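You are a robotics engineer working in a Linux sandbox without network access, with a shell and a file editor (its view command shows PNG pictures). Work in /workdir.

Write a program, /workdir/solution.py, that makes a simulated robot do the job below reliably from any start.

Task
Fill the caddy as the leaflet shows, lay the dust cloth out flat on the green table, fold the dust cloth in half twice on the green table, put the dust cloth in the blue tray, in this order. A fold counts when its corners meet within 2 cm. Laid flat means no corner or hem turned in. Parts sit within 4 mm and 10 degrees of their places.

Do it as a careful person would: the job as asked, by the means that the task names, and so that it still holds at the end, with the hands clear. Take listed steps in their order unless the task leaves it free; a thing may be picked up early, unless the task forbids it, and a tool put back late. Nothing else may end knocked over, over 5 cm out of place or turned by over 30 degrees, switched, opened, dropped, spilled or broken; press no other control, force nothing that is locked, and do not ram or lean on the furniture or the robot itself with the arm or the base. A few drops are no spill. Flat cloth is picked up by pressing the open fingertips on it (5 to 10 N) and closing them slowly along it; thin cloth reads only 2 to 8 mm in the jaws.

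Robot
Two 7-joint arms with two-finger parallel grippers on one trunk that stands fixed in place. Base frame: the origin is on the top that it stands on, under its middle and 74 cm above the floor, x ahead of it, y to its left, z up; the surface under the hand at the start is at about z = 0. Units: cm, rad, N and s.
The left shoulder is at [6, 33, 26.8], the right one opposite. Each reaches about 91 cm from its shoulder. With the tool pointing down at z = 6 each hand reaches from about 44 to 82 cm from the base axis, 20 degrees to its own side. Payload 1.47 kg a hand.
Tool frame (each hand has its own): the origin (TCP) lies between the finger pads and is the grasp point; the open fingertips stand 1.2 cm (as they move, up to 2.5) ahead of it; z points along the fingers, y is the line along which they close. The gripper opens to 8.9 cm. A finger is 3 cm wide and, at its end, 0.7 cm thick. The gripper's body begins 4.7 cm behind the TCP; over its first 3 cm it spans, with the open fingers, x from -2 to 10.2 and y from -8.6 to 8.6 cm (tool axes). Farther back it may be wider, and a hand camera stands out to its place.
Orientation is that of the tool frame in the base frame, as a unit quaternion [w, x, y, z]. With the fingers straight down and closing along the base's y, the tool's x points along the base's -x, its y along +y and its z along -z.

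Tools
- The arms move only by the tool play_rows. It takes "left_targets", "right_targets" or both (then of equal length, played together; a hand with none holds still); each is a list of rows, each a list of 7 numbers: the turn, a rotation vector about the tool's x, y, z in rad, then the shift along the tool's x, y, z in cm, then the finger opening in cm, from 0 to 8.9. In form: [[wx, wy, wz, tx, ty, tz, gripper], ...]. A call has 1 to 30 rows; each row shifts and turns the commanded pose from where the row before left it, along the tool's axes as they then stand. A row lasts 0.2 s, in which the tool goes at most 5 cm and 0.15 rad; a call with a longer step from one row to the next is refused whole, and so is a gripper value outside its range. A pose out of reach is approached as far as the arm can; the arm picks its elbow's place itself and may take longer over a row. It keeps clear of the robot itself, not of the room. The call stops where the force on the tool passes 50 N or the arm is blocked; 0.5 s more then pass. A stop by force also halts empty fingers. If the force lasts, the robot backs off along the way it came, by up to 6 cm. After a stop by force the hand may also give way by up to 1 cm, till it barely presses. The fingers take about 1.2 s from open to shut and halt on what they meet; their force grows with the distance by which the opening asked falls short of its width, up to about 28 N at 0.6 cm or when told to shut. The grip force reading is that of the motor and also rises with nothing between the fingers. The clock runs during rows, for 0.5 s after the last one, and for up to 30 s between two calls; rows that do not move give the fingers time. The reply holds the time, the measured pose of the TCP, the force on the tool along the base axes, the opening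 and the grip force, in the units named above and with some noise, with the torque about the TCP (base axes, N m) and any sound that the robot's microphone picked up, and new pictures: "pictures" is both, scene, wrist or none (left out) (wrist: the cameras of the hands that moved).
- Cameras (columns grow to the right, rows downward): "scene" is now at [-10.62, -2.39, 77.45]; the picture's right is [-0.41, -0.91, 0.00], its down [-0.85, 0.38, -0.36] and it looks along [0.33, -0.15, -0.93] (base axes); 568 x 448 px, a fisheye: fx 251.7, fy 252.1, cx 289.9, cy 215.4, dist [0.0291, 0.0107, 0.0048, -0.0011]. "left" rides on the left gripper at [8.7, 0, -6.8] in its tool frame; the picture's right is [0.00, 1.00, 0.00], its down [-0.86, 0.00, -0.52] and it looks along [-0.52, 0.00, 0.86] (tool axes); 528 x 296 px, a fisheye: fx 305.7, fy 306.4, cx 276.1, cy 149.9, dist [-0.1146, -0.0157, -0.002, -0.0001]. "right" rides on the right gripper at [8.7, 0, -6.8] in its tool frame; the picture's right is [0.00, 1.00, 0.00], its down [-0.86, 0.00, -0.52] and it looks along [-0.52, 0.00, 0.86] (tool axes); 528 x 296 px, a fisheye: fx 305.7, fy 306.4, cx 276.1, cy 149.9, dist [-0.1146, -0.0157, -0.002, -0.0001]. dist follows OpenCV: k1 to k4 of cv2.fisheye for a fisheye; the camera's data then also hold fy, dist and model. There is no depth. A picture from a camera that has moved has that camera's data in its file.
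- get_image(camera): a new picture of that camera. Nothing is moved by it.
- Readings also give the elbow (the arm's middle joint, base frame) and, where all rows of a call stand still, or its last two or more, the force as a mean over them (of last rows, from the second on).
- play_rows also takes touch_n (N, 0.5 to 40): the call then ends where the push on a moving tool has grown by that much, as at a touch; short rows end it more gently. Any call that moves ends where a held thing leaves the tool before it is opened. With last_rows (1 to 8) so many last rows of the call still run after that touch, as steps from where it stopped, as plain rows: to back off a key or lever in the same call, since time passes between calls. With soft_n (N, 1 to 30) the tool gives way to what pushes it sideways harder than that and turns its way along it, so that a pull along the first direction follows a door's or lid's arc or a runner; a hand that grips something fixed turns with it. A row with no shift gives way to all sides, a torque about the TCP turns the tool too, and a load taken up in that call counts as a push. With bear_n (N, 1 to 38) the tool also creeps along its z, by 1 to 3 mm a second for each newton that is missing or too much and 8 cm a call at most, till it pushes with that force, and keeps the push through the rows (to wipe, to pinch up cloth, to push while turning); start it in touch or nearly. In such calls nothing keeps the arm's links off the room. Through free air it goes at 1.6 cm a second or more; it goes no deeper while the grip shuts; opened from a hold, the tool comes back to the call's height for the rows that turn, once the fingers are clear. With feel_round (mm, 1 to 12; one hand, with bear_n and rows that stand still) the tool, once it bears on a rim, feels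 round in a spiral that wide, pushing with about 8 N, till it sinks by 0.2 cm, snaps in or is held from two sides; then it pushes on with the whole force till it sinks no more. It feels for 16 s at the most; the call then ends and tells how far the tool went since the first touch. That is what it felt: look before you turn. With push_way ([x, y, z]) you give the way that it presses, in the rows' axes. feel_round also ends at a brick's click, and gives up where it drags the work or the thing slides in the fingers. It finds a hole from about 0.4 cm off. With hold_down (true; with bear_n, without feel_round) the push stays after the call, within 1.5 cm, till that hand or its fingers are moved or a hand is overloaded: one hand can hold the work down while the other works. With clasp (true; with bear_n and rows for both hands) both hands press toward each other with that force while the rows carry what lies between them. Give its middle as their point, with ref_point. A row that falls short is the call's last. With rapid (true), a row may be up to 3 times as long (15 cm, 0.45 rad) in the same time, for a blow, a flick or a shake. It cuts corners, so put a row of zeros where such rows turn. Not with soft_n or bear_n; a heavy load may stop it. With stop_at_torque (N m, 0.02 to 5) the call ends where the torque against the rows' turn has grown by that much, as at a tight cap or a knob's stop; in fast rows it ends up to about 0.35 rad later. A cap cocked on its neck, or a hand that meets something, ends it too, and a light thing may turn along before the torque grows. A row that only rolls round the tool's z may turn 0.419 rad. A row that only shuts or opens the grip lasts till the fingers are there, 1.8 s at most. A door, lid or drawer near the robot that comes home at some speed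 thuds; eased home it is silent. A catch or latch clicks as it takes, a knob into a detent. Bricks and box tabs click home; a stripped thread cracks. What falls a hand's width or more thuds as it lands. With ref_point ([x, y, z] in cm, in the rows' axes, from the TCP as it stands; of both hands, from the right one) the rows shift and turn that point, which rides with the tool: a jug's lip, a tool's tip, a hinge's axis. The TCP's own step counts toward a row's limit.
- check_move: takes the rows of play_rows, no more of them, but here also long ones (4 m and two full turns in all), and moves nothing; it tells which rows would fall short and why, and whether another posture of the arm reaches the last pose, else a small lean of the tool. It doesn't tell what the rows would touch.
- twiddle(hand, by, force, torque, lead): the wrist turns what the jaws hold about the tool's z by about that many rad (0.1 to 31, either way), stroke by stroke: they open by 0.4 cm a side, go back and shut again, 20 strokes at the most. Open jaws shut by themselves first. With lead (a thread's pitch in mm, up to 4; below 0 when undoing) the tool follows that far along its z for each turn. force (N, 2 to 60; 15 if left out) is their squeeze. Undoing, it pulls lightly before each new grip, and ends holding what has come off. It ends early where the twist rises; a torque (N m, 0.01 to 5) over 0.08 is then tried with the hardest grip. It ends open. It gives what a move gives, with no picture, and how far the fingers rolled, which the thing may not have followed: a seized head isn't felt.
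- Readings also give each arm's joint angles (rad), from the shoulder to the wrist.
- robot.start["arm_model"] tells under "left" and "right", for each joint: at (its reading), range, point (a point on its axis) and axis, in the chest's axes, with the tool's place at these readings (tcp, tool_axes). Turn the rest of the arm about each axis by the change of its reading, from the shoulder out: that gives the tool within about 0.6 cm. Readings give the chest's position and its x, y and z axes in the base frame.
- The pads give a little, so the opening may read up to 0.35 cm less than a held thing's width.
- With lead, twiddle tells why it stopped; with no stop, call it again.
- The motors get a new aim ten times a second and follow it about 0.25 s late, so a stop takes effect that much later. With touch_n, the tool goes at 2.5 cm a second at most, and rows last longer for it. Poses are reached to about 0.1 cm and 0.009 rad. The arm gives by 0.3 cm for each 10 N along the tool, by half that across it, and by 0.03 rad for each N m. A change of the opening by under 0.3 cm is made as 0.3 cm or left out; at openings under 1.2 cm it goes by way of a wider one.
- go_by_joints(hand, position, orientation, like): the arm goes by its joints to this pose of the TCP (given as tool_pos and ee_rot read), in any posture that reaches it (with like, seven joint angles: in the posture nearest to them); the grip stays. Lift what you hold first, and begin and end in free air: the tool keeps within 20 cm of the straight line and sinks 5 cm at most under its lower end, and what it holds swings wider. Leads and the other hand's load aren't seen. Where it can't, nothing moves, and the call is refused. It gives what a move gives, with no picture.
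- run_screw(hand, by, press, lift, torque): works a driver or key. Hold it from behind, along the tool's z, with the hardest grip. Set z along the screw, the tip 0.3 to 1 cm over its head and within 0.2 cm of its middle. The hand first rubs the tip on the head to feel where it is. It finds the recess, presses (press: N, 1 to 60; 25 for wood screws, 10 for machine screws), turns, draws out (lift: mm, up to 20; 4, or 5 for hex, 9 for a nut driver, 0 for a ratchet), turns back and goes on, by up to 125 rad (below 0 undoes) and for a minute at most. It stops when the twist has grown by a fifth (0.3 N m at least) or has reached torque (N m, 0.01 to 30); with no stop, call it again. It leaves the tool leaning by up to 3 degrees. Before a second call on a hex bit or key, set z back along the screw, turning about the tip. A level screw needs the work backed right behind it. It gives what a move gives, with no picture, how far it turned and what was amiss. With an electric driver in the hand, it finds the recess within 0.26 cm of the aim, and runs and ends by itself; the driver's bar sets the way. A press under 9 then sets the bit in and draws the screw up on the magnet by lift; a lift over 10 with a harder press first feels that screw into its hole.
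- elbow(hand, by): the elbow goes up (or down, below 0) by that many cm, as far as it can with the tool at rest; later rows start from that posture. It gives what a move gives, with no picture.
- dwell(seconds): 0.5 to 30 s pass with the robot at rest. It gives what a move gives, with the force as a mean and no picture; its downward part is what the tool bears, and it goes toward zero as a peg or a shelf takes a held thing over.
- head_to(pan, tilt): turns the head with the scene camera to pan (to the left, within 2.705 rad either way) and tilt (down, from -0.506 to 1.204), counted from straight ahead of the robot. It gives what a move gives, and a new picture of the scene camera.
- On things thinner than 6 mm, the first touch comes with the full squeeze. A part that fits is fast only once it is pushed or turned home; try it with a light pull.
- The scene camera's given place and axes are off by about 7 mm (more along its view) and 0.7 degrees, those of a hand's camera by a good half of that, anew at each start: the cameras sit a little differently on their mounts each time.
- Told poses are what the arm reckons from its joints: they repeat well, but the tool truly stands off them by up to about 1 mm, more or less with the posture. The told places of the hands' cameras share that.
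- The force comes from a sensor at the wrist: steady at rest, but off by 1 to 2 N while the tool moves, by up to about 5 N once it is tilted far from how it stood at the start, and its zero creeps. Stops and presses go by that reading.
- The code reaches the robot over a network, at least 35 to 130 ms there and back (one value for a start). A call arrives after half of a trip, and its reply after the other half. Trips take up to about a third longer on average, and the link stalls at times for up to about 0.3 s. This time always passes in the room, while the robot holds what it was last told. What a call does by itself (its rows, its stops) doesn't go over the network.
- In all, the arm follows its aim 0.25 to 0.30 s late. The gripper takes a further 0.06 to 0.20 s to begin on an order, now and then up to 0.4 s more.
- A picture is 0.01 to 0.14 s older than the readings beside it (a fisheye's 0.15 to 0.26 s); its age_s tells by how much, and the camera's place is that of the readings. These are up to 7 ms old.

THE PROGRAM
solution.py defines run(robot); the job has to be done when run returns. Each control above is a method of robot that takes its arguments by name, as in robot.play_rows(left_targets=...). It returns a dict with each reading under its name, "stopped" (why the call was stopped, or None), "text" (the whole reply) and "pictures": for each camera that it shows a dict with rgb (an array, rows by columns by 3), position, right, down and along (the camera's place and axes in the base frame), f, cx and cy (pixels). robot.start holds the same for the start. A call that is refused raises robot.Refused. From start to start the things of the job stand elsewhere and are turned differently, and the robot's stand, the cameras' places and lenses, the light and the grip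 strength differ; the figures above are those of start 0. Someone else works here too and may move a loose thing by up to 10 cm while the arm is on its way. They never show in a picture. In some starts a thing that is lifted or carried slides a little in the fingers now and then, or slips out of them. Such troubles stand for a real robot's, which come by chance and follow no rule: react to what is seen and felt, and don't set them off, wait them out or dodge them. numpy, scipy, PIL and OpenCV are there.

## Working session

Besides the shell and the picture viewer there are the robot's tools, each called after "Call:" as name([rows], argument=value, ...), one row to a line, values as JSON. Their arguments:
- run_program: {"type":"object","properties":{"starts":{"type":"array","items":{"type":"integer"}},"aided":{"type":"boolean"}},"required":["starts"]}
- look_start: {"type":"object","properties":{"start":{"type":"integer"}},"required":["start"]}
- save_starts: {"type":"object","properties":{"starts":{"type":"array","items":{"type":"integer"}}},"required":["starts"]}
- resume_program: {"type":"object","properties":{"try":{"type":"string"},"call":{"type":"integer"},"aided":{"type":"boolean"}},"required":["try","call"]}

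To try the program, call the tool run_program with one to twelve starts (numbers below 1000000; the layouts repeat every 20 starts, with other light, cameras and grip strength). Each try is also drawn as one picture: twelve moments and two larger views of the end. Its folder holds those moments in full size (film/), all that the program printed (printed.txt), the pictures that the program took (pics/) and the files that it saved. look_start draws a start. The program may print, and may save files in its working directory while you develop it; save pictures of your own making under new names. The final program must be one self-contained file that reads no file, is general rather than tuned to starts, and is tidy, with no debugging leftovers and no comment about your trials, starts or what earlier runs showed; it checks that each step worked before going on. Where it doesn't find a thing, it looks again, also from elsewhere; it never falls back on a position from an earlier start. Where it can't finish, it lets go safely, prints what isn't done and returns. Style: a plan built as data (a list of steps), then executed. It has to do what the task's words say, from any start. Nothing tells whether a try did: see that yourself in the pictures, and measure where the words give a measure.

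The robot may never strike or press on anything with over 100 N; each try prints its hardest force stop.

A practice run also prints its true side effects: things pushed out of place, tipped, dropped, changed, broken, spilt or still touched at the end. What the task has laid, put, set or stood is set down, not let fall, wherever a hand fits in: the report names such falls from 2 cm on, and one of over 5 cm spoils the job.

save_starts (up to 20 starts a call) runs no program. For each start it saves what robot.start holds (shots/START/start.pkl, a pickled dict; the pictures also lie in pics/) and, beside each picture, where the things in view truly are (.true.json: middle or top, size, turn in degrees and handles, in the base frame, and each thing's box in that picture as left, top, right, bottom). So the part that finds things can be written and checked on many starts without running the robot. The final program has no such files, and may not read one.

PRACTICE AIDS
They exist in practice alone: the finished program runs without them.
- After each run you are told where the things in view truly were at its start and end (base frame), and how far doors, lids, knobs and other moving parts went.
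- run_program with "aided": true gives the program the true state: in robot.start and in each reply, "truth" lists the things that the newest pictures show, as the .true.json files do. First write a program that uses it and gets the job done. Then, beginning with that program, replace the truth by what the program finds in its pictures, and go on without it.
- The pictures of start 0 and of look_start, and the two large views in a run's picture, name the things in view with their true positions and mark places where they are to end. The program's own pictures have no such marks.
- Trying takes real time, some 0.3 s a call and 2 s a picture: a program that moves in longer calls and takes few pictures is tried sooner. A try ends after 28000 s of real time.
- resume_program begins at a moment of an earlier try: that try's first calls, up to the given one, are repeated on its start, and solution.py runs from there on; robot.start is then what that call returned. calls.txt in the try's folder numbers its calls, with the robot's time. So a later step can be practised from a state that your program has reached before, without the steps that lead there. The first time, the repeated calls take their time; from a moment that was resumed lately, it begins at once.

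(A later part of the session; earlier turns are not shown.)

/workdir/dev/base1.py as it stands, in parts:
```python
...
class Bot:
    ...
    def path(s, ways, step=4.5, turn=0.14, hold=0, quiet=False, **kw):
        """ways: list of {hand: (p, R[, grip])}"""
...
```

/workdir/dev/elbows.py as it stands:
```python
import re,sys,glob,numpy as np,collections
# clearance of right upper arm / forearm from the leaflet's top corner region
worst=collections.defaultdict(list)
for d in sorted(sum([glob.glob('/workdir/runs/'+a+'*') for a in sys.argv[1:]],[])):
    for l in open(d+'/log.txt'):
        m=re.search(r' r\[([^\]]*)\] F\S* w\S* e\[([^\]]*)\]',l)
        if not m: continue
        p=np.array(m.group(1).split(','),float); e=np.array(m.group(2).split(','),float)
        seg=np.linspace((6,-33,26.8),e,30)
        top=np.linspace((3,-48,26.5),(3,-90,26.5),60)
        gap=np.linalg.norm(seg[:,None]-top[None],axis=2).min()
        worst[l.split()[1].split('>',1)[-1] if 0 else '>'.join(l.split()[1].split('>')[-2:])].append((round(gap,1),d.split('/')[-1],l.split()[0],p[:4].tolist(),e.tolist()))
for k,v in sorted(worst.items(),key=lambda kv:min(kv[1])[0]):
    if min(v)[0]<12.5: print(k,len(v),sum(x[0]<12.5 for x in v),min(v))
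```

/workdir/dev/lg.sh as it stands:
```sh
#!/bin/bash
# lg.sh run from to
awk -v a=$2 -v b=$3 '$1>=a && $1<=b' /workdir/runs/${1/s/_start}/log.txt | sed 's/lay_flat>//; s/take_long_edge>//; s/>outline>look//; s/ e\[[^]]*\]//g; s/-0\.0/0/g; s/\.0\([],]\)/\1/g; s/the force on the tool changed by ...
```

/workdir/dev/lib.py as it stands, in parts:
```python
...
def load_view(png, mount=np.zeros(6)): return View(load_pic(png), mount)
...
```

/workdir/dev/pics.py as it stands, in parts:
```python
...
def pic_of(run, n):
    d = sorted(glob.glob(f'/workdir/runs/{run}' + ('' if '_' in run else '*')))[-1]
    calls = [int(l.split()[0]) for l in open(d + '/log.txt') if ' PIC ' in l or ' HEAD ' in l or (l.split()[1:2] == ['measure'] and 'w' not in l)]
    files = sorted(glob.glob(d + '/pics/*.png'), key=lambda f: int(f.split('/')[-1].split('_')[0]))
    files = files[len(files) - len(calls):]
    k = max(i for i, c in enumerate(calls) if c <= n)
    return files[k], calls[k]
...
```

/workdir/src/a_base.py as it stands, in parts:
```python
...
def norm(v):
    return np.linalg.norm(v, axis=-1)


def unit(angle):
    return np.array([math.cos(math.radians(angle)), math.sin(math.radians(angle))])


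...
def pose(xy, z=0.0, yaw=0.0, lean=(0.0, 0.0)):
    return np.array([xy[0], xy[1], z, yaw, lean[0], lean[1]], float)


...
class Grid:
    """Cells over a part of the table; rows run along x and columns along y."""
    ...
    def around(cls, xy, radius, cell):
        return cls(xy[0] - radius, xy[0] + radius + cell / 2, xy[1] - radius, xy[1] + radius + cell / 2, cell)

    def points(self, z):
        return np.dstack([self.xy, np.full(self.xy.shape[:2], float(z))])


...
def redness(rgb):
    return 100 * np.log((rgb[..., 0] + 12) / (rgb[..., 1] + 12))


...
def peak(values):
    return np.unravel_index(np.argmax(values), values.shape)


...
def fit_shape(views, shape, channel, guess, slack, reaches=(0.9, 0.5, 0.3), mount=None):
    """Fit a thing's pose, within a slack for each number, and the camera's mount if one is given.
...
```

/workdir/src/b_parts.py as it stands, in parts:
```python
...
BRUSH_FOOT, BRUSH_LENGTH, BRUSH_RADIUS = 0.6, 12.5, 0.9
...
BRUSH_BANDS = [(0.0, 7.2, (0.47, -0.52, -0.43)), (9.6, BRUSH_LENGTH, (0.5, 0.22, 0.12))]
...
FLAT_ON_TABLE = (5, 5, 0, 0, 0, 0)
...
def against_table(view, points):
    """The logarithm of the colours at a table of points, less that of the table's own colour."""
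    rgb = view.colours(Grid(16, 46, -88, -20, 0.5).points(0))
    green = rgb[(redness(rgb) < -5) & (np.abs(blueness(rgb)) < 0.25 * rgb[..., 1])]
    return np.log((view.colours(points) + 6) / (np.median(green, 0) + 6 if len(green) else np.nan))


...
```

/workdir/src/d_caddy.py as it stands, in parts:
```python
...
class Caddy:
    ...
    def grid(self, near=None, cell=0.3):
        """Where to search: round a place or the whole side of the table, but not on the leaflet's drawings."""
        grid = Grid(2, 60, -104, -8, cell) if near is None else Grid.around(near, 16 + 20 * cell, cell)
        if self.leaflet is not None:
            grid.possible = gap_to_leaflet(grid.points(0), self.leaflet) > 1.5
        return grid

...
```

```bash
cd /workdir; for d in runs/056*; do echo == $d; cat $d/res.txt | cut -c1-150; done; python3 dev/elbows.py 056
```

```text
== runs/056_start60
blue pot stopped in row 23 (right hand): the force on the tool passed its limit at 62 N (the readings are from after the stop); the commanded pose is 
brush the brush was not found
n53 t93 pick yellow pot [ 26.9 -48.7   0.    0.    0.    0. ]
n63 t107 is_seated yellow pot True
n68 t116 pick blue pot [ 47.2 -78.4   0.    0.    0.    0. ]
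n78 t131 is_seated blue pot True
n83 t139 pick green pot [ 40.1 -75.    0.    0.    0.    0. ]
n93 t152 is_seated green pot True
n98 t163 pick tape roll [ 51.1 -54.2   0.    0.    0.    0. ]
n108 t179 is_seated tape roll True
n115 t188 note_stray brush False 
n122 t199 note_stray brush False 
n129 t210 note_stray brush False 
n136 t220 note_stray brush False 
n143 t231 note_stray brush False 
n150 t241 note_stray brush False 
n150 t241 !! brush the brush could not be gripped
n157 t254 note_stray brush False 
n164 t265 note_stray brush False 
n171 t275 note_stray brush False 
n178 t286 note_stray brush False 
n186 t298 note_stray brush False 
n194 t310 note_stray brush False 
n194 t310 !! brush the brush could not be gripped
== runs/056_start62
n24 t46 staged green pot [ 49. -57.   6.  61. -30. -54.]
n35 t67 staged brush [ 36. -56.   6.  93.   3. -62.]
n44 t80 pick yellow pot [ 47.7 -71.4   0.    0.    0.    0. ]
n54 t93 is_seated yellow pot True
n59 t101 pick blue pot [ 36.8 -76.6   0.    0.    0.    0. ]
n69 t113 is_seated blue pot True
n81 t129 note_stray brush True [ 36.7 -63.    0.7  96.    9.2 -87.5]
n81 t129 note_stray green pot True [ 43.6 -58.6   2.2  48.  -58.9 -65.4]
n83 t138 note_stray green pot True [ 44.3 -59.1   2.2  56.  -49.2 -73. ]
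n86 t145 pick green pot [ 44.3 -59.1   2.2  56.  -49.2 -73. ]
n92 t162 put_down green pot
n108 t183 note_stray brush True [ 36.7 -63.    0.7  96.    9.2 -87.5]
n113 t195 pick green pot [ 43.8 -36.    0.    0.    0.    0. ]
n124 t212 is_seated green pot True
n129 t221 pick tape roll [ 30.7 -92.2   0.    0.    0.    0. ]
n140 t237 is_seated tape roll True
n142 t242 note_stray brush True [ 36.9 -63.2   0.7  96.    9.2 -87.5]
n146 t252 pick brush [ 36.9 -63.2   0.7  96.    9.2 -87.5]
n158 t274 is_seated brush True
== runs/056_start67
n21 t40 staged green pot [ 46. -76.   6. 103.  14. -60.]
n32 t61 staged brush [ 44. -38.   6. 113.  24. -57.]
n37 t70 pick yellow pot [ 21.7 -72.1   0.    0.    0.    0. ]
n47 t82 is_seated yellow pot True
n52 t91 pick blue pot [ 49.8 -67.1   0.    0.    0.    0. ]
n62 t104 is_seated blue pot True
n74 t120 note_stray green pot True [ 46.3 -78.5   2.2 104.   21.3 -85.4]
n74 t120 note_stray brush True [ 45.1 -45.    0.7 112.   33.  -81.6]
n76 t130 note_stray green pot True [ 46.6 -78.5   2.2 112.   33.  -81.6]
n79 t138 pick green pot [ 46.6 -78.5   2.2 112.   33.  -81.6]
n84 t155 put_down green pot
n95 t170 note_stray brush True [ 45.1 -45.    0.7 112.   33.  -81.6]
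n100 t181 pick green pot [ 42.2 -64.3   0.    0.    0.    0. ]
n110 t195 is_seated green pot True
n115 t204 pick tape roll [ 37.5 -50.9   0.    0.    0.    0. ]
n125 t218 is_seated tape roll True
n127 t223 note_stray brush True [ 46.3 -44.8   0.7 120.   44.  -76.2]
n130 t232 pick brush [ 46.3 -44.8   0.7 120.   44.  -76.2]
n157 t277 put_down brush
n167 t296 pick brush [ 25.4 -84.2   0.6   0.    0.    0. ]
n177 t309 is_seated brush True
== runs/056_start69
n25 t47 staged yellow pot [ 50. -43.   6.  78. -13. -61.]
n35 t68 staged brush [ 30. -84.   6.  85.  -5. -62.]
n47 t87 note_stray brush True [ 29.8 -91.    0.7  88.   -3.1 -87.9]
n47 t87 note_stray yellow pot True [ 49.1 -45.8   2.2  80.  -15.3 -86.7]
n49 t95 note_stray yellow pot True [ 50.2 -45.9   2.2  80.  -15.3 -86.7]
n51 t102 note_stray yellow pot True [ 50.  -45.7   2.2  80.  -15.3 -86.7]
n54 t110 pick yellow pot [ 50.  -45.7   2.2  80.  -15.3 -86.7]
n58 t121 put_down yellow pot
n70 t139 note_stray brush True [ 29.8 -91.    0.7  88.   -3.1 -87.9]
n70 t139 note_stray yellow pot True [ 25.6 -42.2   2.2  48.  -58.9 -65.4]
n72 t147 note_stray yellow pot True [ 26.3 -41.9   2.2  56.  -49.2 -73. ]
n75 t155 pick yellow pot [ 26.3 -41.9   2.2  56.  -49.2 -73. ]
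n81 t173 put_down yellow pot
n93 t190 note_stray brush True [ 29.8 -91.    0.7  88.   -3.1 -87.9]
n98 t202 pick yellow pot [ 36.2 -50.2   0.    0.    0.    0. ]
n108 t215 is_seated yellow pot True
n113 t225 pick blue pot [ 48.7 -63.4   0.    0.    0.    0. ]
n123 t239 is_seated blue pot True
n128 t248 pick green pot [ 42.7 -38.1   0.    0.    0.    0. ]
n138 t263 is_seated green pot True
n143 t273 pick tape roll [ 41.6 -66.7   0.    0.    0.    0. ]
n153 t287 is_seated tape roll True
n155 t291 note_stray brush True [ 30.  -90.9   0.7  88.   -3.1 -87.9]
n158 t300 pick brush [ 30.  -90.9   0.7  88.   -3.1 -87.9]
n164 t310 is_seated brush False
n177 t328 note_stray brush True [ 42.9 -83.8   0.7  80.  -15.3 -86.7]
n179 t336 note_stray brush True [ 43.  -83.9   0.7  80.  -15.3 -86.7]
n182 t347 pick brush [ 43.  -83.9   0.7  80.  -15.3 -86.7]
n195 t385 is_seated brush False
n206 t404 pick brush [ 26.7 -57.4   0.6   0.    0.    0. ]
n216 t417 is_seated brush True
== runs/056_start73
n26 t48 staged green pot [ 37. -53.   6.  58. -33. -52.]
brush the brush could not be gripped
n108 t176 pick yellow pot [ 41. -44.   0.   0.   0.   0.]
n118 t191 is_seated yellow pot True
n123 t200 pick blue pot [ 45.  -58.4   0.    0.    0.    0. ]
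n133 t214 is_seated blue pot True
n135 t220 note_stray green pot True [ 36.6 -54.8   2.2  56.  -49.2 -73. ]
n138 t227 pick green pot [ 36.6 -54.8   2.2  56.  -49.2 -73. ]
n144 t244 put_down green pot
n160 t269 pick green pot [ 40.1 -22.    0.    0.    0.    0. ]
n171 t286 is_seated green pot True
n177 t298 pick tape roll [ 44.9 -69.6   0.    0.    0.    0. ]
n189 t316 is_seated tape roll True
n195 t327 pick brush [ 47.2 -53.8   0.6   0.    0.    0. ]
n229 t441 put_down brush
n240 t456 note_stray brush True [ 34.  -28.4   0.7 320.  -67.4  56.6]
n242 t463 note_stray brush True [ 34.  -28.4   0.7 320.  -67.4  56.6]
n245 t472 pick brush [ 34.  -28.4   0.7 320.  -67.4  56.6]
n270 t516 put_down brush
n283 t537 pick brush [ 42.2 -76.5   0.6   0.    0.    0. ]
n293 t551 is_seated brush True
== runs/056_start77
blue pot stopped in row 20 (right hand): the held thing left the tool; the commanded pose is now the measured one
n44 t84 staged brush [ 46. -34.   6. 129.  39. -48.]
n49 t93 pick yellow pot [ 35.5 -45.6   0.    0.    0.    0. ]
n59 t107 is_seated yellow pot True
n61 t112 note_stray blue pot True [ 47.  -74.    2.2  88.   -3.1 -87.9]
n64 t120 pick blue pot [ 47.  -74.    2.2  88.   -3.1 -87.9]
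n70 t138 put_down blue pot
n83 t157 note_stray brush True [ 49.8 -39.3   0.7 128.   54.2 -69.3]
n88 t170 pick blue pot [ 37.8 -18.    0.    0.    0.    0. ]
n98 t187 is_seated blue pot True
n103 t196 pick green pot [ 21.4 -46.1   0.    0.    0.    0. ]
n113 t212 is_seated green pot True
n118 t223 pick tape roll [ 38.  -89.9   0.    0.    0.    0. ]
n128 t237 is_seated tape roll True
n130 t243 note_stray brush True [ 50.1 -39.    0.7 128.   54.2 -69.3]
n133 t252 pick brush [ 50.1 -39.    0.7 128.   54.2 -69.3]
n140 t261 is_seated brush False
n152 t280 note_stray brush True [ 49.4 -38.5   0.7 128.   54.2 -69.3]
n155 t290 note_stray brush True [ 49.7 -38.2   0.7 128.   54.2 -69.3]
n158 t299 pick brush [ 49.7 -38.2   0.7 128.   54.2 -69.3]
n187 t387 is_seated brush True
pick>fingers 51 1 (np.float64(7.5), '056_start62', '129', [30.7, -92.1, 2.9, 112.6], [6.0, -60.0, 40.0])
stow>pick 139 3 (np.float64(7.5), '056_start62', '128', [30.7, -92.1, 2.8, 112.6], [6.0, -60.0, 40.0])
place>bring_over_seat 100 3 (np.float64(8.9), '056_start62', '130', [30.7, -92.1, 10.2, 112.7], [6.0, -58.0, 43.0])
stow>put_down 33 2 (np.float64(9.9), '056_start62', '92', [44.0, -36.0, 19.9, 125.6], [7.0, -57.0, 45.0])
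pick>survey 127 8 (np.float64(11.2), '056_start73', '147', [28.0, -78.0, 42.0, 150.0], [-11.0, -51.0, 44.0])
t49 1 1 (np.float64(11.7), '056_start73', '26', [37.1, -52.7, 20.0, 57.5], [-6.0, -51.0, 48.0])
survey>rise 41 1 (np.float64(12.3), '056_start62', '93', [44.0, -35.9, 40.1, 125.6], [8.0, -52.0, 50.0])
```

```bash
cd /workdir && dev/lg.sh 056s60 14 42 200; dev/lg.sh 056s60 108 122 200
```

```text
14 calibrate>look PIC right [[36.5,-13.3,0.4],[27,-15.6,1.7],[22.8,-23,0.1],[36.8,-32.9,0.1]] 0.22 7.0
15 pick t27 r[47.3,-73.3,11,155.4,0.1,0.1] F[0.2,0.4,-0.3] w6.08 
16 pick>look PIC right [[36.5,-13.3,0.4],[27,-15.6,1.7],[22.8,-23,0.1],[36.8,-32.9,0.1]] 0.22 7.0
17 pick t29 r[47.4,-73,10.1,156.2,-0.2,0] F[0.2,0.5,-0.1] w6.08 
18 pick t31 r[47.4,-73,5.8,156.1,0.1,0.1] F[0.3,0.6,0.2] w6.08 
19 pick>fingers t33 r[47.4,-73,5.8,156.1,0.2,0.1] F[0.2,0.5,0.5] w4.49 
20 rise t35 r[47.3,-73,20,156.1,0.2,0.1] F[-0.1,0.6,-1.3] w4.49 
21  t40 r[48.8,-74.3,11.1,73.1,-13.3,-53.6] F[0.4,-1.3,0.9] w4.49  the force on the tool passed its limit at
22 fingers t43 r[48.1,-73.8,9.5,74.4,-13.9,-54.3] F[-0.3,0.2,-0.6] w8.83 
23 rise t44 r[48.3,-73.8,20.5,74.2,-13.5,-54.1] F[-0.2,0.4,-0.3] w8.83 
24 pick t47 r[45.6,-66.1,17.6,83,0.1,-0.5] F[0.1,-0.1,-0.3] w3.36 
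25 pick>look PIC right [[36.5,-13.3,0.4],[27,-15.6,1.7],[22.8,-23,0.1],[36.8,-32.9,0.1]] 0.22 7.0
26 pick>survey>rise t49 r[45.6,-66.1,40,83.1,0.1,-0.5] F[0.3,0.3,-0.5] w3.36 
27 pick>survey t52 r[28,-78,42.1,149.8,21.4,-12.6] F[-0.2,0.1,-0.4] w3.36 
28 pick>survey>look PIC right [[36.5,-13.3,0.4],[27,-15.6,1.7],[22.8,-23,0.1],[36.8,-32.9,0.1]] 0.22 7.0
29 pick>survey t54 r[30,-54.9,42,180.1,25.1,0.1] F[0.5,0.2,-0.6] w3.36 
30 pick>survey>look PIC right [[36.5,-13.3,0.4],[27,-15.6,1.7],[22.8,-23,0.1],[36.8,-32.9,0.1]] 0.22 7.0
31 pick>survey t57 r[30.2,-36,39.9,179.5,19.9,-0.2] F[0.2,0,-0.5] w3.36 
32 pick>survey>look PIC right [[36.5,-13.3,0.4],[27,-15.6,1.7],[22.8,-23,0.1],[36.8,-32.9,0.1]] 0.22 7.0
33 pick t61 r[47.9,-64.1,17.6,143.5,0.1,0] F[0,0.4,-0.2] w3.36 
34 pick>look PIC right [[36.5,-13.3,0.4],[27,-15.6,1.7],[22.8,-23,0.1],[36.8,-32.9,0.1]] 0.22 7.0
35 pick>survey>rise t64 r[48,-64.2,39.9,143.5,0.1,0] F[0.2,0.4,-0.4] w3.36 
36 pick>survey t67 r[28,-78,42,150,21.6,-12.4] F[0.3,0.3,-0.3] w3.36 
37 pick>survey>look PIC right [[36.5,-13.3,0.4],[27,-15.6,1.7],[22.8,-23,0.1],[36.8,-32.9,0.1]] 0.22 7.0
38 pick>survey t69 r[30,-54.9,42,179.9,24.8,0.1] F[0.3,0.4,-0.4] w3.36 
39 pick>survey>look PIC right [[36.5,-13.3,0.4],[27,-15.6,1.7],[22.8,-23,0.1],[36.8,-32.9,0.1]] 0.22 7.0
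40 pick>survey t71 r[30,-36,40,179.9,20.3,-0.1] F[0.1,0.2,-0.2] w3.36 
41 pick>survey>look PIC right [[36.5,-13.3,0.4],[27,-15.6,1.7],[22.8,-23,0.1],[36.8,-32.9,0.1]] 0.22 7.0
42 pick>survey>mind_elbows t73 r[30,-36.1,39.9,179.9,20.3,0.1] F[0,0,-0.5] w3.36  right hand out of reach, approached as far as the arm can: row 1
108 stow>is_seated>look PIC right [[36.5,-13.3,0.4],[27,-15.6,1.7],[22.8,-23,0.1],[36.8,-32.9,0.1]] 0.22 7.0
109 stow>pick>survey>rise t181 r[31.7,-79.4,40,155,0.8,-0.3] F[0.7,0.1,-0.9] w5.96 
110 stow>pick>survey t182 r[28,-78,42.1,149.7,21.5,-12.1] F[0.2,-0.7,-0.4] w5.96 
111 stow>pick>survey>look PIC right [[36.5,-13.3,0.4],[27,-15.6,1.7],[22.8,-23,0.1],[36.8,-32.9,0.1]] 0.22 7.0
112 stow>pick>survey t185 r[30,-55,41.9,180.5,25.1,-0.2] F[0.4,0,-0.7] w5.96 
113 stow>pick>survey>look PIC right [[36.5,-13.3,0.4],[27,-15.6,1.7],[22.8,-23,0.1],[36.8,-32.9,0.1]] 0.22 7.0
114 stow>pick t189 r[48.9,-65.2,17.6,142.7,-0.1,0.3] F[0,-0.2,-0.1] w3.36 
115 stow>pick>look PIC right [[36.5,-13.3,0.4],[27,-15.6,1.7],[22.8,-23,0.1],[36.8,-32.9,0.1]] 0.22 7.0
116 stow>pick>survey>rise t191 r[48.8,-65.2,39.9,142.8,0,0.3] F[0.1,0,-1.1] w3.36 
117 stow>pick>survey t193 r[28,-78.1,42,150.2,21.7,-12.5] F[0.3,0.1,0] w3.36 
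118 stow>pick>survey>look PIC right [[36.5,-13.3,0.4],[27,-15.6,1.7],[22.8,-23,0.1],[36.8,-32.9,0.1]] 0.22 7.0
119 stow>pick>survey t195 r[30.1,-54.9,42,180,25.2,-0.1] F[0.3,-0.1,-0.1] w3.36 
120 stow>pick>survey>look PIC right [[36.5,-13.3,0.4],[27,-15.6,1.7],[22.8,-23,0.1],[36.8,-32.9,0.1]] 0.22 7.0
121 stow>pick t199 r[48.9,-65.3,17.6,143.2,0,-0.1] F[0.2,0,-0.7] w3.36 
122 stow>pick>look PIC right [[36.5,-13.3,0.4],[27,-15.6,1.7],[22.8,-23,0.1],[36.8,-32.9,0.1]] 0.22 7.0
```

```bash
cd /workdir && python3 dev/pics.py 0.8 3 056s60:12,33,110,112,113,115 && dev/lg.sh 056s73 26 60 170
```

```text
26  t49 r[37.1,-52.7,20,57.5,0.1,0.2] F[0.1,0,-0.4] w8.88 
27 pick>mind_elbows t50 r[37.1,-52.6,20,57.6,-0.2,0] F[0.2,-0.1,-0.4] w8.88  right hand out of reach, approached as far as the arm can: row 1
28 pick t52 r[45.7,-56.1,17.6,83.2,0,-0.2] F[0.2,0.1,-0.3] w3.4 
29 pick>look PIC right [[30.5,-5.1,1.2],[19.1,-7.1,0.1],[16,-13.7,0.1],[23.4,-25.2,1.9]] 0.22 7.9
30 pick>survey>rise t55 r[45.8,-56.1,40,83.1,0.2,-0.2] F[0.1,0,-0.2] w3.4 
31 pick>survey t58 r[28,-78.1,42,150.2,21.4,-12.3] F[0.2,0.3,0.2] w3.4 
32 pick>survey>look PIC right [[30.5,-5.1,1.2],[19.1,-7.1,0.1],[16,-13.7,0.1],[23.4,-25.2,1.9]] 0.22 7.9
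33 pick>survey>mind_elbows t59 r[28,-78,42,150.4,21.3,-12.3] F[0,0.2,0.3] w3.4  right hand out of reach, approached as far as the arm can: row 1
34 pick>survey t61 r[30.1,-55,42.1,179.9,25,0.1] F[0,0.5,0.1] w3.4 
35 pick>survey>look PIC right [[30.5,-5.1,1.2],[19.1,-7.1,0.1],[16,-13.7,0.1],[23.4,-25.2,1.9]] 0.22 7.9
36 pick>survey>mind_elbows t63 r[30.1,-55.1,42.1,179.9,25,0.1] F[-0.1,0.5,0] w3.4  right hand out of reach, approached as far as the arm can: row 1
37 pick>survey t65 r[30,-36,39.9,180,20.3,-0.2] F[0,0.2,0] w3.4 
38 pick>survey>look PIC right [[30.5,-5.1,1.2],[19.1,-7.1,0.1],[16,-13.7,0.1],[23.4,-25.2,1.9]] 0.22 7.9
39 pick>survey>mind_elbows t66 r[30,-36,39.9,180,20.1,-0.2] F[0.1,0.4,0] w3.4  right hand out of reach, approached as far as the arm can: row 1
40 pick>survey t69 r[38,-66.1,36,180.2,9.9,0.4] F[0.1,0.3,-0.1] w3.4 
41 pick>survey>look PIC right [[30.5,-5.1,1.2],[19.1,-7.1,0.1],[16,-13.7,0.1],[23.4,-25.2,1.9]] 0.22 7.9
42 pick>survey>mind_elbows t70 r[38.1,-66,35.9,180.2,10,0.4] F[-0.1,0.4,-0.1] w3.4  right hand out of reach, approached as far as the arm can: row 1
43 pick>survey t73 r[27.9,-84,36.1,119.6,0.1,-10.1] F[-0.1,0,-0.1] w3.4 
44 pick>survey>look PIC right [[30.5,-5.1,1.2],[19.1,-7.1,0.1],[16,-13.7,0.1],[23.4,-25.2,1.9]] 0.22 7.9
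45 pick t78 r[45.6,-56.3,17.6,73.4,-0.2,-0.1] F[-0.1,0,-0.3] w3.4 
46 pick>look PIC right [[30.5,-5.1,1.2],[19.1,-7.1,0.1],[16,-13.7,0.1],[23.4,-25.2,1.9]] 0.22 7.9
47 pick>survey>rise t80 r[45.5,-56.3,40.1,73.4,0,-0.2] F[0,-0.2,-0.2] w3.4 
48 pick>survey t84 r[28,-77.9,41.9,149.8,21.7,-12.1] F[0,0.3,0.3] w3.4 
49 pick>survey>look PIC right [[30.5,-5.1,1.2],[19.1,-7.1,0.1],[16,-13.7,0.1],[23.4,-25.2,1.9]] 0.22 7.9
50 pick>survey t86 r[30,-55,41.9,179.9,25,-0.4] F[0,0.4,0.2] w3.4 
51 pick>survey>look PIC right [[30.5,-5.1,1.2],[19.1,-7.1,0.1],[16,-13.7,0.1],[23.4,-25.2,1.9]] 0.22 7.9
52 pick>survey t88 r[30,-36,40,180,19.8,-0.2] F[0,0.2,0.2] w3.4 
53 pick>survey>look PIC right [[30.5,-5.1,1.2],[19.1,-7.1,0.1],[16,-13.7,0.1],[23.4,-25.2,1.9]] 0.22 7.9
54 pick>survey>mind_elbows t91 r[29.9,-36.1,40,180.1,19.8,0] F[0.2,0.4,0] w3.4  right hand out of reach, approached as far as the arm can: row 1
55 pick>survey t93 r[38,-66,36,180,10,0.1] F[0.3,0.2,-0.3] w3.4 
56 pick>survey>look PIC right [[30.5,-5.1,1.2],[19.1,-7.1,0.1],[16,-13.7,0.1],[23.4,-25.2,1.9]] 0.22 7.9
57 pick>survey t96 r[28,-84,36,120,-0.2,-10.2] F[0.3,0.2,0.1] w3.4 
58 pick>survey>look PIC right [[30.5,-5.1,1.2],[19.1,-7.1,0.1],[16,-13.7,0.1],[23.4,-25.2,1.9]] 0.22 7.9
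59 pick t101 r[45.9,-56.2,17.8,73.4,0.2,0.1] F[0.1,0.1,-0.3] w3.4 
60 pick>look PIC right [[30.5,-5.1,1.2],[19.1,-7.1,0.1],[16,-13.7,0.1],[23.4,-25.2,1.9]] 0.22 7.9
```

View /workdir/my/a.png

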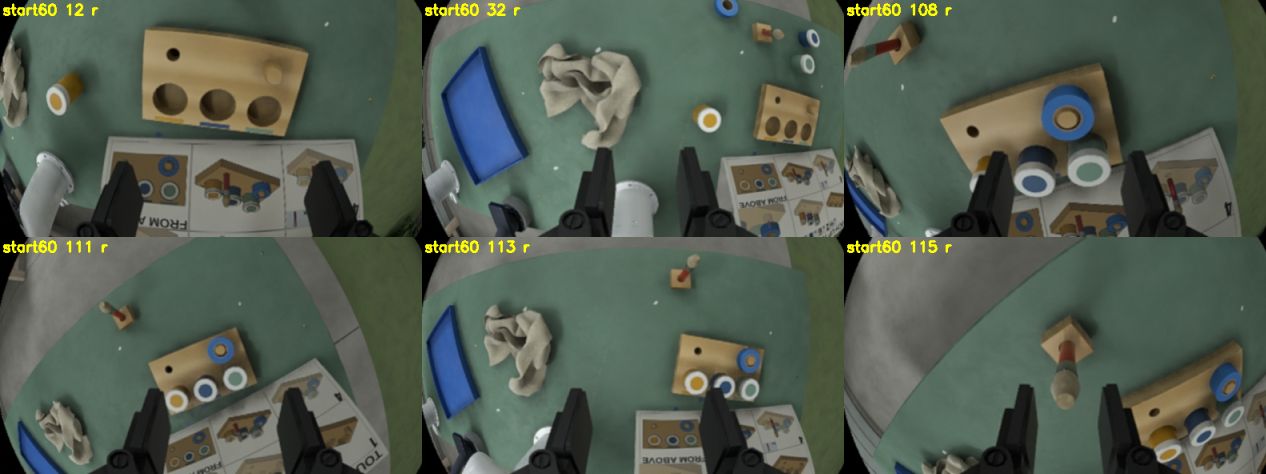

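```bash
cd /workdir && cat dev/lib.py | head -40; cat dev/edit.py; ls runs/056_start60/pics | head; cat runs/056_start60/pics/$(ls runs/056_start60/pics | grep json | sed -n 5p)
```

```text
import glob, json, pickle, time, sys
for f in sorted(glob.glob('/workdir/src/*.py')): exec(compile(open(f).read(), f, 'exec'))
np.set_printoptions(precision=2, suppress=True, linewidth=160)
def load_pic(png):
    d = json.load(open(png[:-4] + '.json')); d['rgb'] = cv2.imread(png)[..., ::-1].copy(); return d
def load_view(png, mount=np.zeros(6)): return View(load_pic(png), mount)
def save(name, im): cv2.imwrite('/workdir/my/' + name, np.nan_to_num(im).clip(0, 255).astype(np.uint8)[..., ::-1] if im.ndim == 3 else np.nan_to_num(im).clip(0,255).astype(np.uint8))
def sub(path, old, new):
    path = '/workdir/' + path; s = open(path).read(); assert s.count(old) == 1, (path, old, s.count(old)); open(path, 'w').write(s.replace(old, new))
def between(path, a, b, new):
    path = '/workdir/' + path; s = open(path).read(); i = s.index(a); j = s.index(b, i + 1) if b else len(s); open(path, 'w').write(s[:i] + new + s[j:])
A, B, C, D, E, F, G, H, I = ['src/%s.py' % n for n in 'a_base b_parts c_arms d_caddy e_tray f_cloth g_spread h_fold i_plan'.split()]
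000_left.json
000_left.png
000_right.json
000_right.png
000_scene.json
000_scene.png
004_right.json
004_right.png
006_right.json
006_right.png
{"position": [34.81, -54.93, 51.85], "right": [-0.0012, -1.0, 0.0009], "down": [-0.9945, 0.0013, 0.1045], "along": [-0.1045, -0.0008, -0.9945], "f": 305.7, "cx": 276.1, "cy": 149.9, "fy": 306.4, "dist": [-0.1146, -0.0157, -0.002, -0.0001], "model": "fisheye", "age_s": 0.18}
```

```bash
cd /workdir && dev/lg.sh 056s67 127 160 190; dev/lg.sh 056s69 156 166 190
```

```text
127 stow>pick>look PIC right [[36.5,-14.3,0.4],[27.3,-16.1,2],[23.9,-26.4,2.2],[31.9,-34.7,0.1]] 0.28 6.5
128 stow>pick t225 r[41.4,-36.6,16.7,300.3,12.2,-20.7] F[-0.1,-0.3,0.1] w3.35 
129 stow>pick t231 r[41.4,-36.5,3.1,299.6,12,-20.9] F[-0.1,-0.4,0] w3.35 
130 stow>pick>fingers t233 r[41.4,-36.5,3.1,299.6,12,-20.9] F[-0.2,-0.5,0.1] w1.91 
131 stow>place>bring_over_seat t235 r[41.4,-36.5,14.4,299.6,12.1,-20.8] F[-0.1,-0.6,-0.4] w1.91 
132 stow>place>bring_over_seat t241 r[25.4,-56,14.6,99.7,-24.7,-50] F[-0.1,-0.5,-0.1] w1.91 
133 stow>place>bring_over_seat t243 r[22.1,-59.9,14.6,59.9,-32,-55.8] F[-0.1,-0.3,-0.1] w1.91 
134 stow>place>bring_over_seat>look PIC right [[36.5,-14.3,0.4],[27.3,-16.1,2],[23.9,-26.4,2.2],[31.9,-34.7,0.1]] 0.28 6.5
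135 stow>place>bring_over_seat t245 r[22.1,-59.9,30,60,-32,-55.8] F[-0.1,-0.1,0] w1.91 
136 stow>place>bring_over_seat>look PIC right [[36.5,-14.3,0.4],[27.3,-16.1,2],[23.9,-26.4,2.2],[31.9,-34.7,0.1]] 0.28 6.5
137 stow>place>bring_over_seat>mind_elbows t247 r[22.2,-59.9,30,59.9,-31.9,-55.7] F[0,-0.3,-0.1] w1.91  right hand out of reach, approached as far as the arm can: row 1
138 stow>place>bring_over_seat t249 r[22.1,-59.9,14.5,60,-32,-55.8] F[-0.1,-0.3,-0.4] w1.91 
139 stow>place>bring_over_seat t250 r[22,-59.9,14.6,61.6,-33.2,-55.4] F[-0.1,-0.2,-0.1] w1.91 
140 stow>place>bring_over_seat>look PIC right [[36.5,-14.3,0.4],[27.3,-16.1,2],[23.9,-26.4,2.2],[31.9,-34.7,0.1]] 0.28 6.5
141 stow>place>bring_over_seat t252 r[21.9,-59.9,30,61.5,-33.3,-55.4] F[-0.1,-0.2,-0.2] w1.91 
142 stow>place>bring_over_seat>look PIC right [[36.5,-14.3,0.4],[27.3,-16.1,2],[23.9,-26.4,2.2],[31.9,-34.7,0.1]] 0.28 6.5
143 stow>place>bring_over_seat t255 r[22,-59.9,14.4,61.5,-33.2,-55.5] F[-0.1,-0.4,0] w1.91 
144 stow>place>bring_over_seat t256 r[22,-59.9,14.5,61.3,-32.9,-55.4] F[-0.1,-0.3,0] w1.91 
145 stow>place>bring_over_seat>look PIC right [[36.5,-14.3,0.4],[27.3,-16.1,2],[23.9,-26.4,2.2],[31.9,-34.7,0.1]] 0.28 6.5
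146 stow>place>bring_over_seat t258 r[21.9,-59.9,30,61,-33,-55.1] F[0.2,-0.3,0] w1.91 
147 stow>place>bring_over_seat>look PIC right [[36.5,-14.3,0.4],[27.3,-16.1,2],[23.9,-26.4,2.2],[31.9,-34.7,0.1]] 0.28 6.5
148 stow>place>bring_over_seat t261 r[21.9,-60,14.4,61,-33,-55.1] F[-0.2,-0.3,0.1] w1.91 
149 stow>place>bring_over_seat t262 r[22,-59.8,14.5,60.6,-33.1,-55.6] F[-0.2,-0.3,-0.1] w1.91 
150 stow>place>bring_over_seat>look PIC right [[36.5,-14.3,0.4],[27.3,-16.1,2],[23.9,-26.4,2.2],[31.9,-34.7,0.1]] 0.28 6.5
151 stow>place>bring_over_seat t264 r[22,-59.8,30,60.6,-33.1,-55.6] F[-0.1,-0.4,-0.1] w1.91 
152 stow>place>bring_over_seat>look PIC right [[36.5,-14.3,0.4],[27.3,-16.1,2],[23.9,-26.4,2.2],[31.9,-34.7,0.1]] 0.28 6.5
153 stow>fingers t266 r[22,-59.8,29.9,60.6,-33.1,-55.6] F[-0.1,-0.4,0] w1.91 
154 stow>put_down t271 r[26.1,-82.1,11.2,62.4,-30.2,-57.3] F[-0.1,-0.4,-0.1] w1.91 
155 stow>put_down t273 r[26,-82.1,9.7,62.5,-30.1,-57.4] F[0.1,-0.5,0.8] w1.91  TOUCH 
156 stow>put_down>fingers t275 r[26,-82,9.7,62.5,-30.1,-57.4] F[-0.1,-0.3,0.2] w3.35 
157 stow>put_down t278 r[26,-82,20,62.1,0.4,0.1] F[-0.1,-0.6,-0.1] w3.35 
158 stow>pick>survey>rise t280 r[26,-82,40,62,0.3,-0.1] F[-0.2,-0.2,0.2] w3.35 
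159 stow>pick>survey t283 r[27.9,-77.9,42,150.1,21.8,-12.5] F[-0.2,-0.4,0] w3.35 
160 stow>pick>survey>look PIC right [[36.5,-14.3,0.4],[27.3,-16.1,2],[23.9,-26.4,2.2],[31.9,-34.7,0.1]] 0.28 6.5
156 stow>pick t293 r[30.2,-82.4,16.8,87.7,0.2,-0.4] F[-0.2,0.1,-0.1] w3.37 
157 stow>pick t299 r[30.2,-82.4,2.8,88.1,-0.2,-0.1] F[-0.1,-0.1,-0.1] w3.37 
158 stow>pick>fingers t300 r[30.2,-82.4,3,88.1,-0.2,-0.1] F[-0.2,-0.1,-0.1] w1.84 
159 stow>put_down t305 r[44.1,-78,4.7,80.3,0,0.2] F[-0.1,-0.3,0.1] w0.0  the held thing left the tool; the command
160 stow>fingers t306 r[44.1,-78,4.7,80.3,0,0.2] F[0,-0.1,0] w0.0 
161 stow>is_seated t309 r[26.1,-60.2,17.9,80.3,0,0.2] F[-0.1,-0.6,-0.2] w0.0 
162 stow>is_seated>look PIC right [[34.4,-8.9,1.5],[25.4,-12.1,0.1],[24.5,-16.8,0.1],[34.1,-30.1,1.3]] 0.23 6.0
163 stow>is_seated t310 r[25.5,-63.3,20.1,80.3,0,0.2] F[-0.1,0,0] w0.0 
164 stow>is_seated>look PIC right [[34.4,-8.9,1.5],[25.4,-12.1,0.1],[24.5,-16.8,0.1],[34.1,-30.1,1.3]] 0.23 6.0
165 stow>pick>survey>rise t312 r[25.6,-63.2,39.9,80.3,0.1,0.1] F[-0.2,-0.5,0.1] w0.0 
166 stow>pick>survey t316 r[28,-78.1,42,150.3,21.5,-12.4] F[0.1,-0.2,0] w0.0 
```

```bash
cd /workdir && cat > my/b1.py <<'EOF'
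exec(open('/workdir/dev/lib.py').read())
import os
sys.path.insert(0, '/workdir/dev'); from pics import pic_of
def ff(views, grid):
    bands, length, radius = BRUSH_BANDS, BRUSH_LENGTH, BRUSH_RADIUS
    xy = Grid.around((0, 0), round(7 / grid.cell) * grid.cell, grid.cell).xy
    yaws = np.arange(0, 360, 8)
    scores = np.zeros((len(yaws), *grid.possible.shape))
    for view in views:
        colours, score = against_table(view, grid.points(2 * radius - 0.3)), np.ones_like(scores)
        for start, end, colour in bands:
            brighter = (colours - colour).mean(-1)
            off_tint = norm(colours - colour - brighter[..., None]) / (0.08 + 0.5 * np.std(colour))
            alike = np.nan_to_num(np.exp(-off_tint ** 2 - (brighter / 0.25) ** 2))
            for i, yaw in enumerate(yaws):
                along, across = xy @ unit(yaw) + length / 2, np.abs(xy @ unit(yaw + 90)) / radius
                band, beside = ((along > start) & (along < end) & wide for wide in (across < 0.55, np.abs(across - 1.8) < 0.3))
                score[i] *= np.maximum(cv2.filter2D(alike, -1, band / band.sum() - beside / beside.sum()), 0)
        scores += np.sqrt(score) * grid.possible
    return round(scores.max(), 2), round(0.3 + 0.13 * len(views), 2)
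def fb(views, grid, foot=BRUSH_FOOT):
    def red_along(view, heights):
        colours = [redness(view.colours(grid.points(foot + z))) for z in heights]
        return np.mean(np.clip((np.nan_to_num(colours) - 35) / 25, 0, 1), 0)
    score = sum(red_along(view, np.linspace(2.2, 6.2, 9)) - 0.5 * red_along(view, (-0.3, 7.6, 8.3)) for view in views)
    score *= grid.possible
    if score.max() < 0.5: return round(score.max(), 2)
    rough = pose(grid.xy[peak(score)], foot)
    where, shares, _ = fit_shape(views, brush_shape, deep_redness, rough, FLAT_ON_TABLE, (0.6, 0.4, 0.3))
    return round(score.max(), 2), where[:2].round(1), np.round(shares, 2), ff(views, Grid.around(where, 9, 0.3))
for tag, run, ns in [('stand', '056_start60', [(25,), (34,), (115,), (122,), (28, 30), (28, 30, 32), (111, 113)]), ('stand', '056_start73', [(29,), (46,), (60,), (32, 35), (32, 35, 38)]),
        ('lie', '056_start62', [(72, 74), (72, 74, 76), (142,)]), ('lie', '056_start67', [(65, 67), (65, 67, 69), (127,)]), ('lie', '056_start69', [(38, 40), (155,), (179,)]), ('lie', '056_start77', [(130,), (155,), (143, 145)])]:
    for n in ns:
        views = [load_view(pic_of(run, k)[0]) for k in n]
        g = Grid(20, 60, -100, -25, 0.3)
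        print(tag, run, n, fb(views, g))
EOF
python3 my/b1.py
```

```text
stand 056_start60 (25,) (np.float32(1.0), array([ 45. , -62.2]), array([0.5]), (np.float64(0.16), 0.43))
stand 056_start60 (34,) (np.float32(0.9), array([ 44.8, -62.2]), array([0.96]), (np.float64(0.31), 0.43))
stand 056_start60 (115,) 0.46
stand 056_start60 (122,) 0.47
stand 056_start60 (28, 30) (np.float32(0.89), array([ 45. , -63.4]), array([0.4 , 0.23]), (np.float64(0.12), 0.56))
stand 056_start60 (28, 30, 32) (np.float32(1.11), array([ 45.5, -62.6]), array([0.52, 0.12, 0.28]), (np.float64(0.22), 0.69))
stand 056_start60 (111, 113) (np.float32(1.77), array([ 46.6, -63.4]), array([0.5 , 0.48]), (np.float64(0.26), 0.56))
stand 056_start73 (29,) (np.float32(0.78), array([ 46.4, -53.7]), array([0.42]), (np.float64(0.12), 0.43))
stand 056_start73 (46,) (np.float32(0.81), array([ 46.5, -53.3]), array([0.32]), (np.float64(0.17), 0.43))
stand 056_start73 (60,) (np.float32(0.78), array([ 46.4, -53.3]), array([0.35]), (np.float64(0.18), 0.43))
stand 056_start73 (32, 35) (np.float32(1.83), array([ 46. , -53.5]), array([0.38, 0.4 ]), (np.float64(0.19), 0.56))
stand 056_start73 (32, 35, 38) (np.float32(2.66), array([ 46.6, -53.5]), array([0.38, 0.44, 0.48]), (np.float64(0.34), 0.69))
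lie 056_start62 (72, 74) (np.float32(1.53), array([ 36.4, -61.2]), array([0.48, 0.48]), (np.float64(0.98), 0.56))
lie 056_start62 (72, 74, 76) (np.float32(2.3), array([ 36.4, -61.3]), array([0.44, 0.48, 0.48]), (np.float64(1.48), 0.69))
lie 056_start62 (142,) (np.float32(1.0), array([ 35.4, -55.5]), array([0.65]), (np.float64(0.67), 0.43))
lie 056_start67 (65, 67) (np.float32(1.38), array([ 43.4, -43.3]), array([0.28, 0.04]), (np.float64(1.42), 0.56))
lie 056_start67 (65, 67, 69) (np.float32(2.33), array([ 43.3, -43.4]), array([0.32, 0.08, 0.08]), (np.float64(2.11), 0.69))
lie 056_start67 (127,) (np.float32(1.0), array([ 42.3, -38.2]), array([0.62]), (np.float64(0.68), 0.43))
lie 056_start69 (38, 40) (np.float32(1.34), array([ 30.4, -87. ]), array([0.4 , 0.77]), (np.float64(1.48), 0.56))
lie 056_start69 (155,) (np.float32(1.0), array([ 29.1, -91.6]), array([0.4]), (np.float64(0.19), 0.43))
lie 056_start69 (179,) (np.float32(1.0), array([ 44.7, -75.6]), array([0.58]), (np.float64(0.73), 0.43))
lie 056_start77 (130,) (np.float32(1.0), array([ 44.6, -32.8]), array([0.36]), (np.float64(0.65), 0.43))
lie 056_start77 (155,) (np.float32(1.0), array([ 44.7, -32.9]), array([0.56]), (np.float64(0.7), 0.43))
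lie 056_start77 (143, 145) (np.float32(1.09), array([ 45.6, -35.1]), array([0.04, 0.6 ]), (np.float64(1.31), 0.56))
```

```bash
cd /workdir && python3 dev/pics.py 0.8 3 056s60:16,25,34 056s73:29,46,191; dev/lg.sh 056s73 19 26 200;  dev/lg.sh 056s73 190 232 170 | grep -v PIC
```

```text
19 pick>fingers t32 r[37,-52.6,5.8,217.8,0,0.1] F[-0.1,-0.2,0] w4.49 
20 rise t33 r[37,-52.6,20,217.8,0,0.1] F[0,0,-1.1] w4.49 
21  t40 r[37.1,-52.8,14.2,57.6,-33.1,-52.4] F[-1,-1.4,-1.3] w4.49 
22  t42 r[37.6,-52.8,6.3,57.6,-30.6,-48.8] F[2.1,-5.7,20.5] w4.49 
23 fingers t44 r[37.6,-52.7,6.2,57.3,-30.4,-48.5] F[-0.2,-0.3,25.5] w8.88 
24 rise t45 r[37.8,-51.9,19.4,57.4,-32.8,-52.4] F[-1,-1.1,-0.8] w8.88 
25 mind_elbows t46 r[37.8,-51.9,19.4,57.4,-32.9,-52.4] F[-0.8,-1.1,-0.7] w8.88  right hand out of reach, approached as far as the arm can: row 1
26  t49 r[37.1,-52.7,20,57.5,0.1,0.2] F[0.1,0,-0.4] w8.88 
190 stow>pick t320 r[49.4,-55.5,17.6,152.8,-0.1,-0.2] F[0.1,0,0] w3.36 
192 stow>pick>mind_elbows t322 r[49.3,-55.5,17.5,152.6,-0.1,-0.1] F[0.4,0,-0.1] w3.36  right hand out of reach, approached as far as the arm can: row 1
193 stow>pick t322 r[47.2,-53.9,16.6,153.1,-0.1,-0.1] F[-0.1,-0.1,0] w3.36 
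194 stow>pick t326 r[47.3,-53.8,9.1,153.1,0.2,-0.1] F[0.2,0,-0.2] w3.36 
195 stow>pick>fingers t328 r[47.3,-53.8,9.1,153.1,0.3,-0.1] F[0.5,0.4,-0.1] w1.77 
196 stow>place>bring_over_seat t329 r[47.3,-53.9,17.2,153.1,0.2,-0.1] F[0.3,0.2,-0.4] w1.77 
197 stow>place>bring_over_seat t333 r[21.4,-79.7,17.1,163.4,0.4,0.1] F[0.3,0,-0.2] w1.77 
199 stow>place>let_in t335 r[21.5,-79.5,11.6,163.4,0.8,-1.6] F[0.2,0,-0.4] w1.77 
200 stow>place>let_in t336 r[21.4,-79.6,11.6,163.4,0.8,-1.6] F[0.4,0.1,-0.3] w1.77 
201 stow>place>let_in t337 r[21.4,-79.6,11.1,163.4,0.8,-1.6] F[0.3,0.1,0.4] w1.77  TOUCH 
202 stow>place>let_in t354 r[21,-79.6,10.7,164.4,0.9,-2.4] F[1.2,0.3,6.5] w1.68 
203 stow>place>bring_over_seat t356 r[21.1,-79.3,12.7,164.4,1,-1.8] F[0.2,-0.1,-0.3] w1.68 
204 stow>place>bring_over_seat t357 r[21.4,-79.6,13.1,164.4,1,-1.8] F[0.2,0,-0.3] w1.68 
206 stow>place>let_in t358 r[21.5,-79.6,11.3,164.5,2.2,-1.1] F[0.2,0,-0.2] w1.68 
207 stow>place>let_in t359 r[21.3,-79.6,11.3,164.5,2.2,-1.1] F[0.3,0.1,-0.2] w1.68 
208 stow>place>let_in t361 r[21.4,-79.6,10.7,164.5,2.2,-1.1] F[0.5,-0.2,0.3] w1.68  TOUCH 
209 stow>place>let_in t378 r[21.9,-79.8,10.4,165.5,2.5,-1.1] F[1.1,0.3,6.6] w1.68 
210 stow>place>bring_over_seat t379 r[21.6,-79.8,12.6,165.4,2.2,-1.1] F[0.3,0,-0.3] w1.68 
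211 stow>place>bring_over_seat t380 r[21.4,-79.6,12.9,165.4,2.2,-1.2] F[0.4,0,-0.2] w1.68 
213 stow>place>let_in t382 r[21.3,-79.5,11.3,165.4,2.2,-1.4] F[0.2,-0.2,-0.2] w1.68 
214 stow>place>let_in t382 r[21.4,-79.7,11.3,165.3,2.2,-1.1] F[0.2,-0.4,-0.3] w1.68 
215 stow>place>let_in t384 r[21.4,-79.6,10.5,165.3,2.2,-1] F[0.1,-0.2,0.7] w1.68  TOUCH 
216 stow>place>let_in t402 r[21.7,-80,10.3,165.6,2.7,-1.2] F[0.7,0,6.7] w1.68 
217 stow>place>bring_over_seat t403 r[21.3,-80,12.6,165.5,2.1,-1.1] F[0.1,-0.3,0] w1.68 
218 stow>place>bring_over_seat t404 r[21.4,-79.6,12.9,165.6,2.6,-1.3] F[0.1,-0.1,-0.1] w1.68 
220 stow>place>let_in t405 r[21.2,-79.5,11.3,165.6,2.1,-1.3] F[0.2,-0.2,-0.2] w1.68 
221 stow>place>let_in t406 r[21.1,-79.6,11.3,165.6,2.1,-1.3] F[0.1,-0.1,-0.3] w1.68 
222 stow>place>let_in t408 r[21.1,-79.6,10.4,165.6,2.1,-1.3] F[0,-0.2,0.6] w1.68  TOUCH 
223 stow>place>let_in t425 r[21.4,-79.9,9.8,166.1,2.1,-1.1] F[0.4,0,6.6] w1.68 
224 stow>fingers t427 r[21.3,-80,9.8,166.1,1.9,-1.2] F[1.8,1.7,7.2] w1.68 
225 stow>put_down t435 r[35.5,-29.9,9.7,135.8,1.9,-1.5] F[0.2,-0.3,-0.2] w1.68 
226 stow>put_down t437 r[36,-30,7.4,136,1.4,-1.4] F[-0.2,-0.1,-0.4] w1.68 
227 stow>put_down>fingers t439 r[36.1,-30,7.5,136,1.4,-1.4] F[0.1,-0.4,0] w3.45 
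228 stow>put_down>mind_elbows t440 r[36.1,-30,7.5,136,1.4,-1.4] F[0.2,-0.1,-0.1] w3.45  right hand out of reach, approached as far as the arm can: row 1
229 stow>put_down t442 r[36,-30,20,135.8,0,-0.3] F[0.1,-0.4,-0.1] w3.45 
230 stow>pick>survey>rise t443 r[35.9,-30,40,135.8,0.1,-0.3] F[-0.2,-0.1,-0.1] w3.45 
231 stow>pick>survey t446 r[27.8,-78,41.9,149.6,21.2,-12.7] F[-0.1,0,0.6] w3.45 
```

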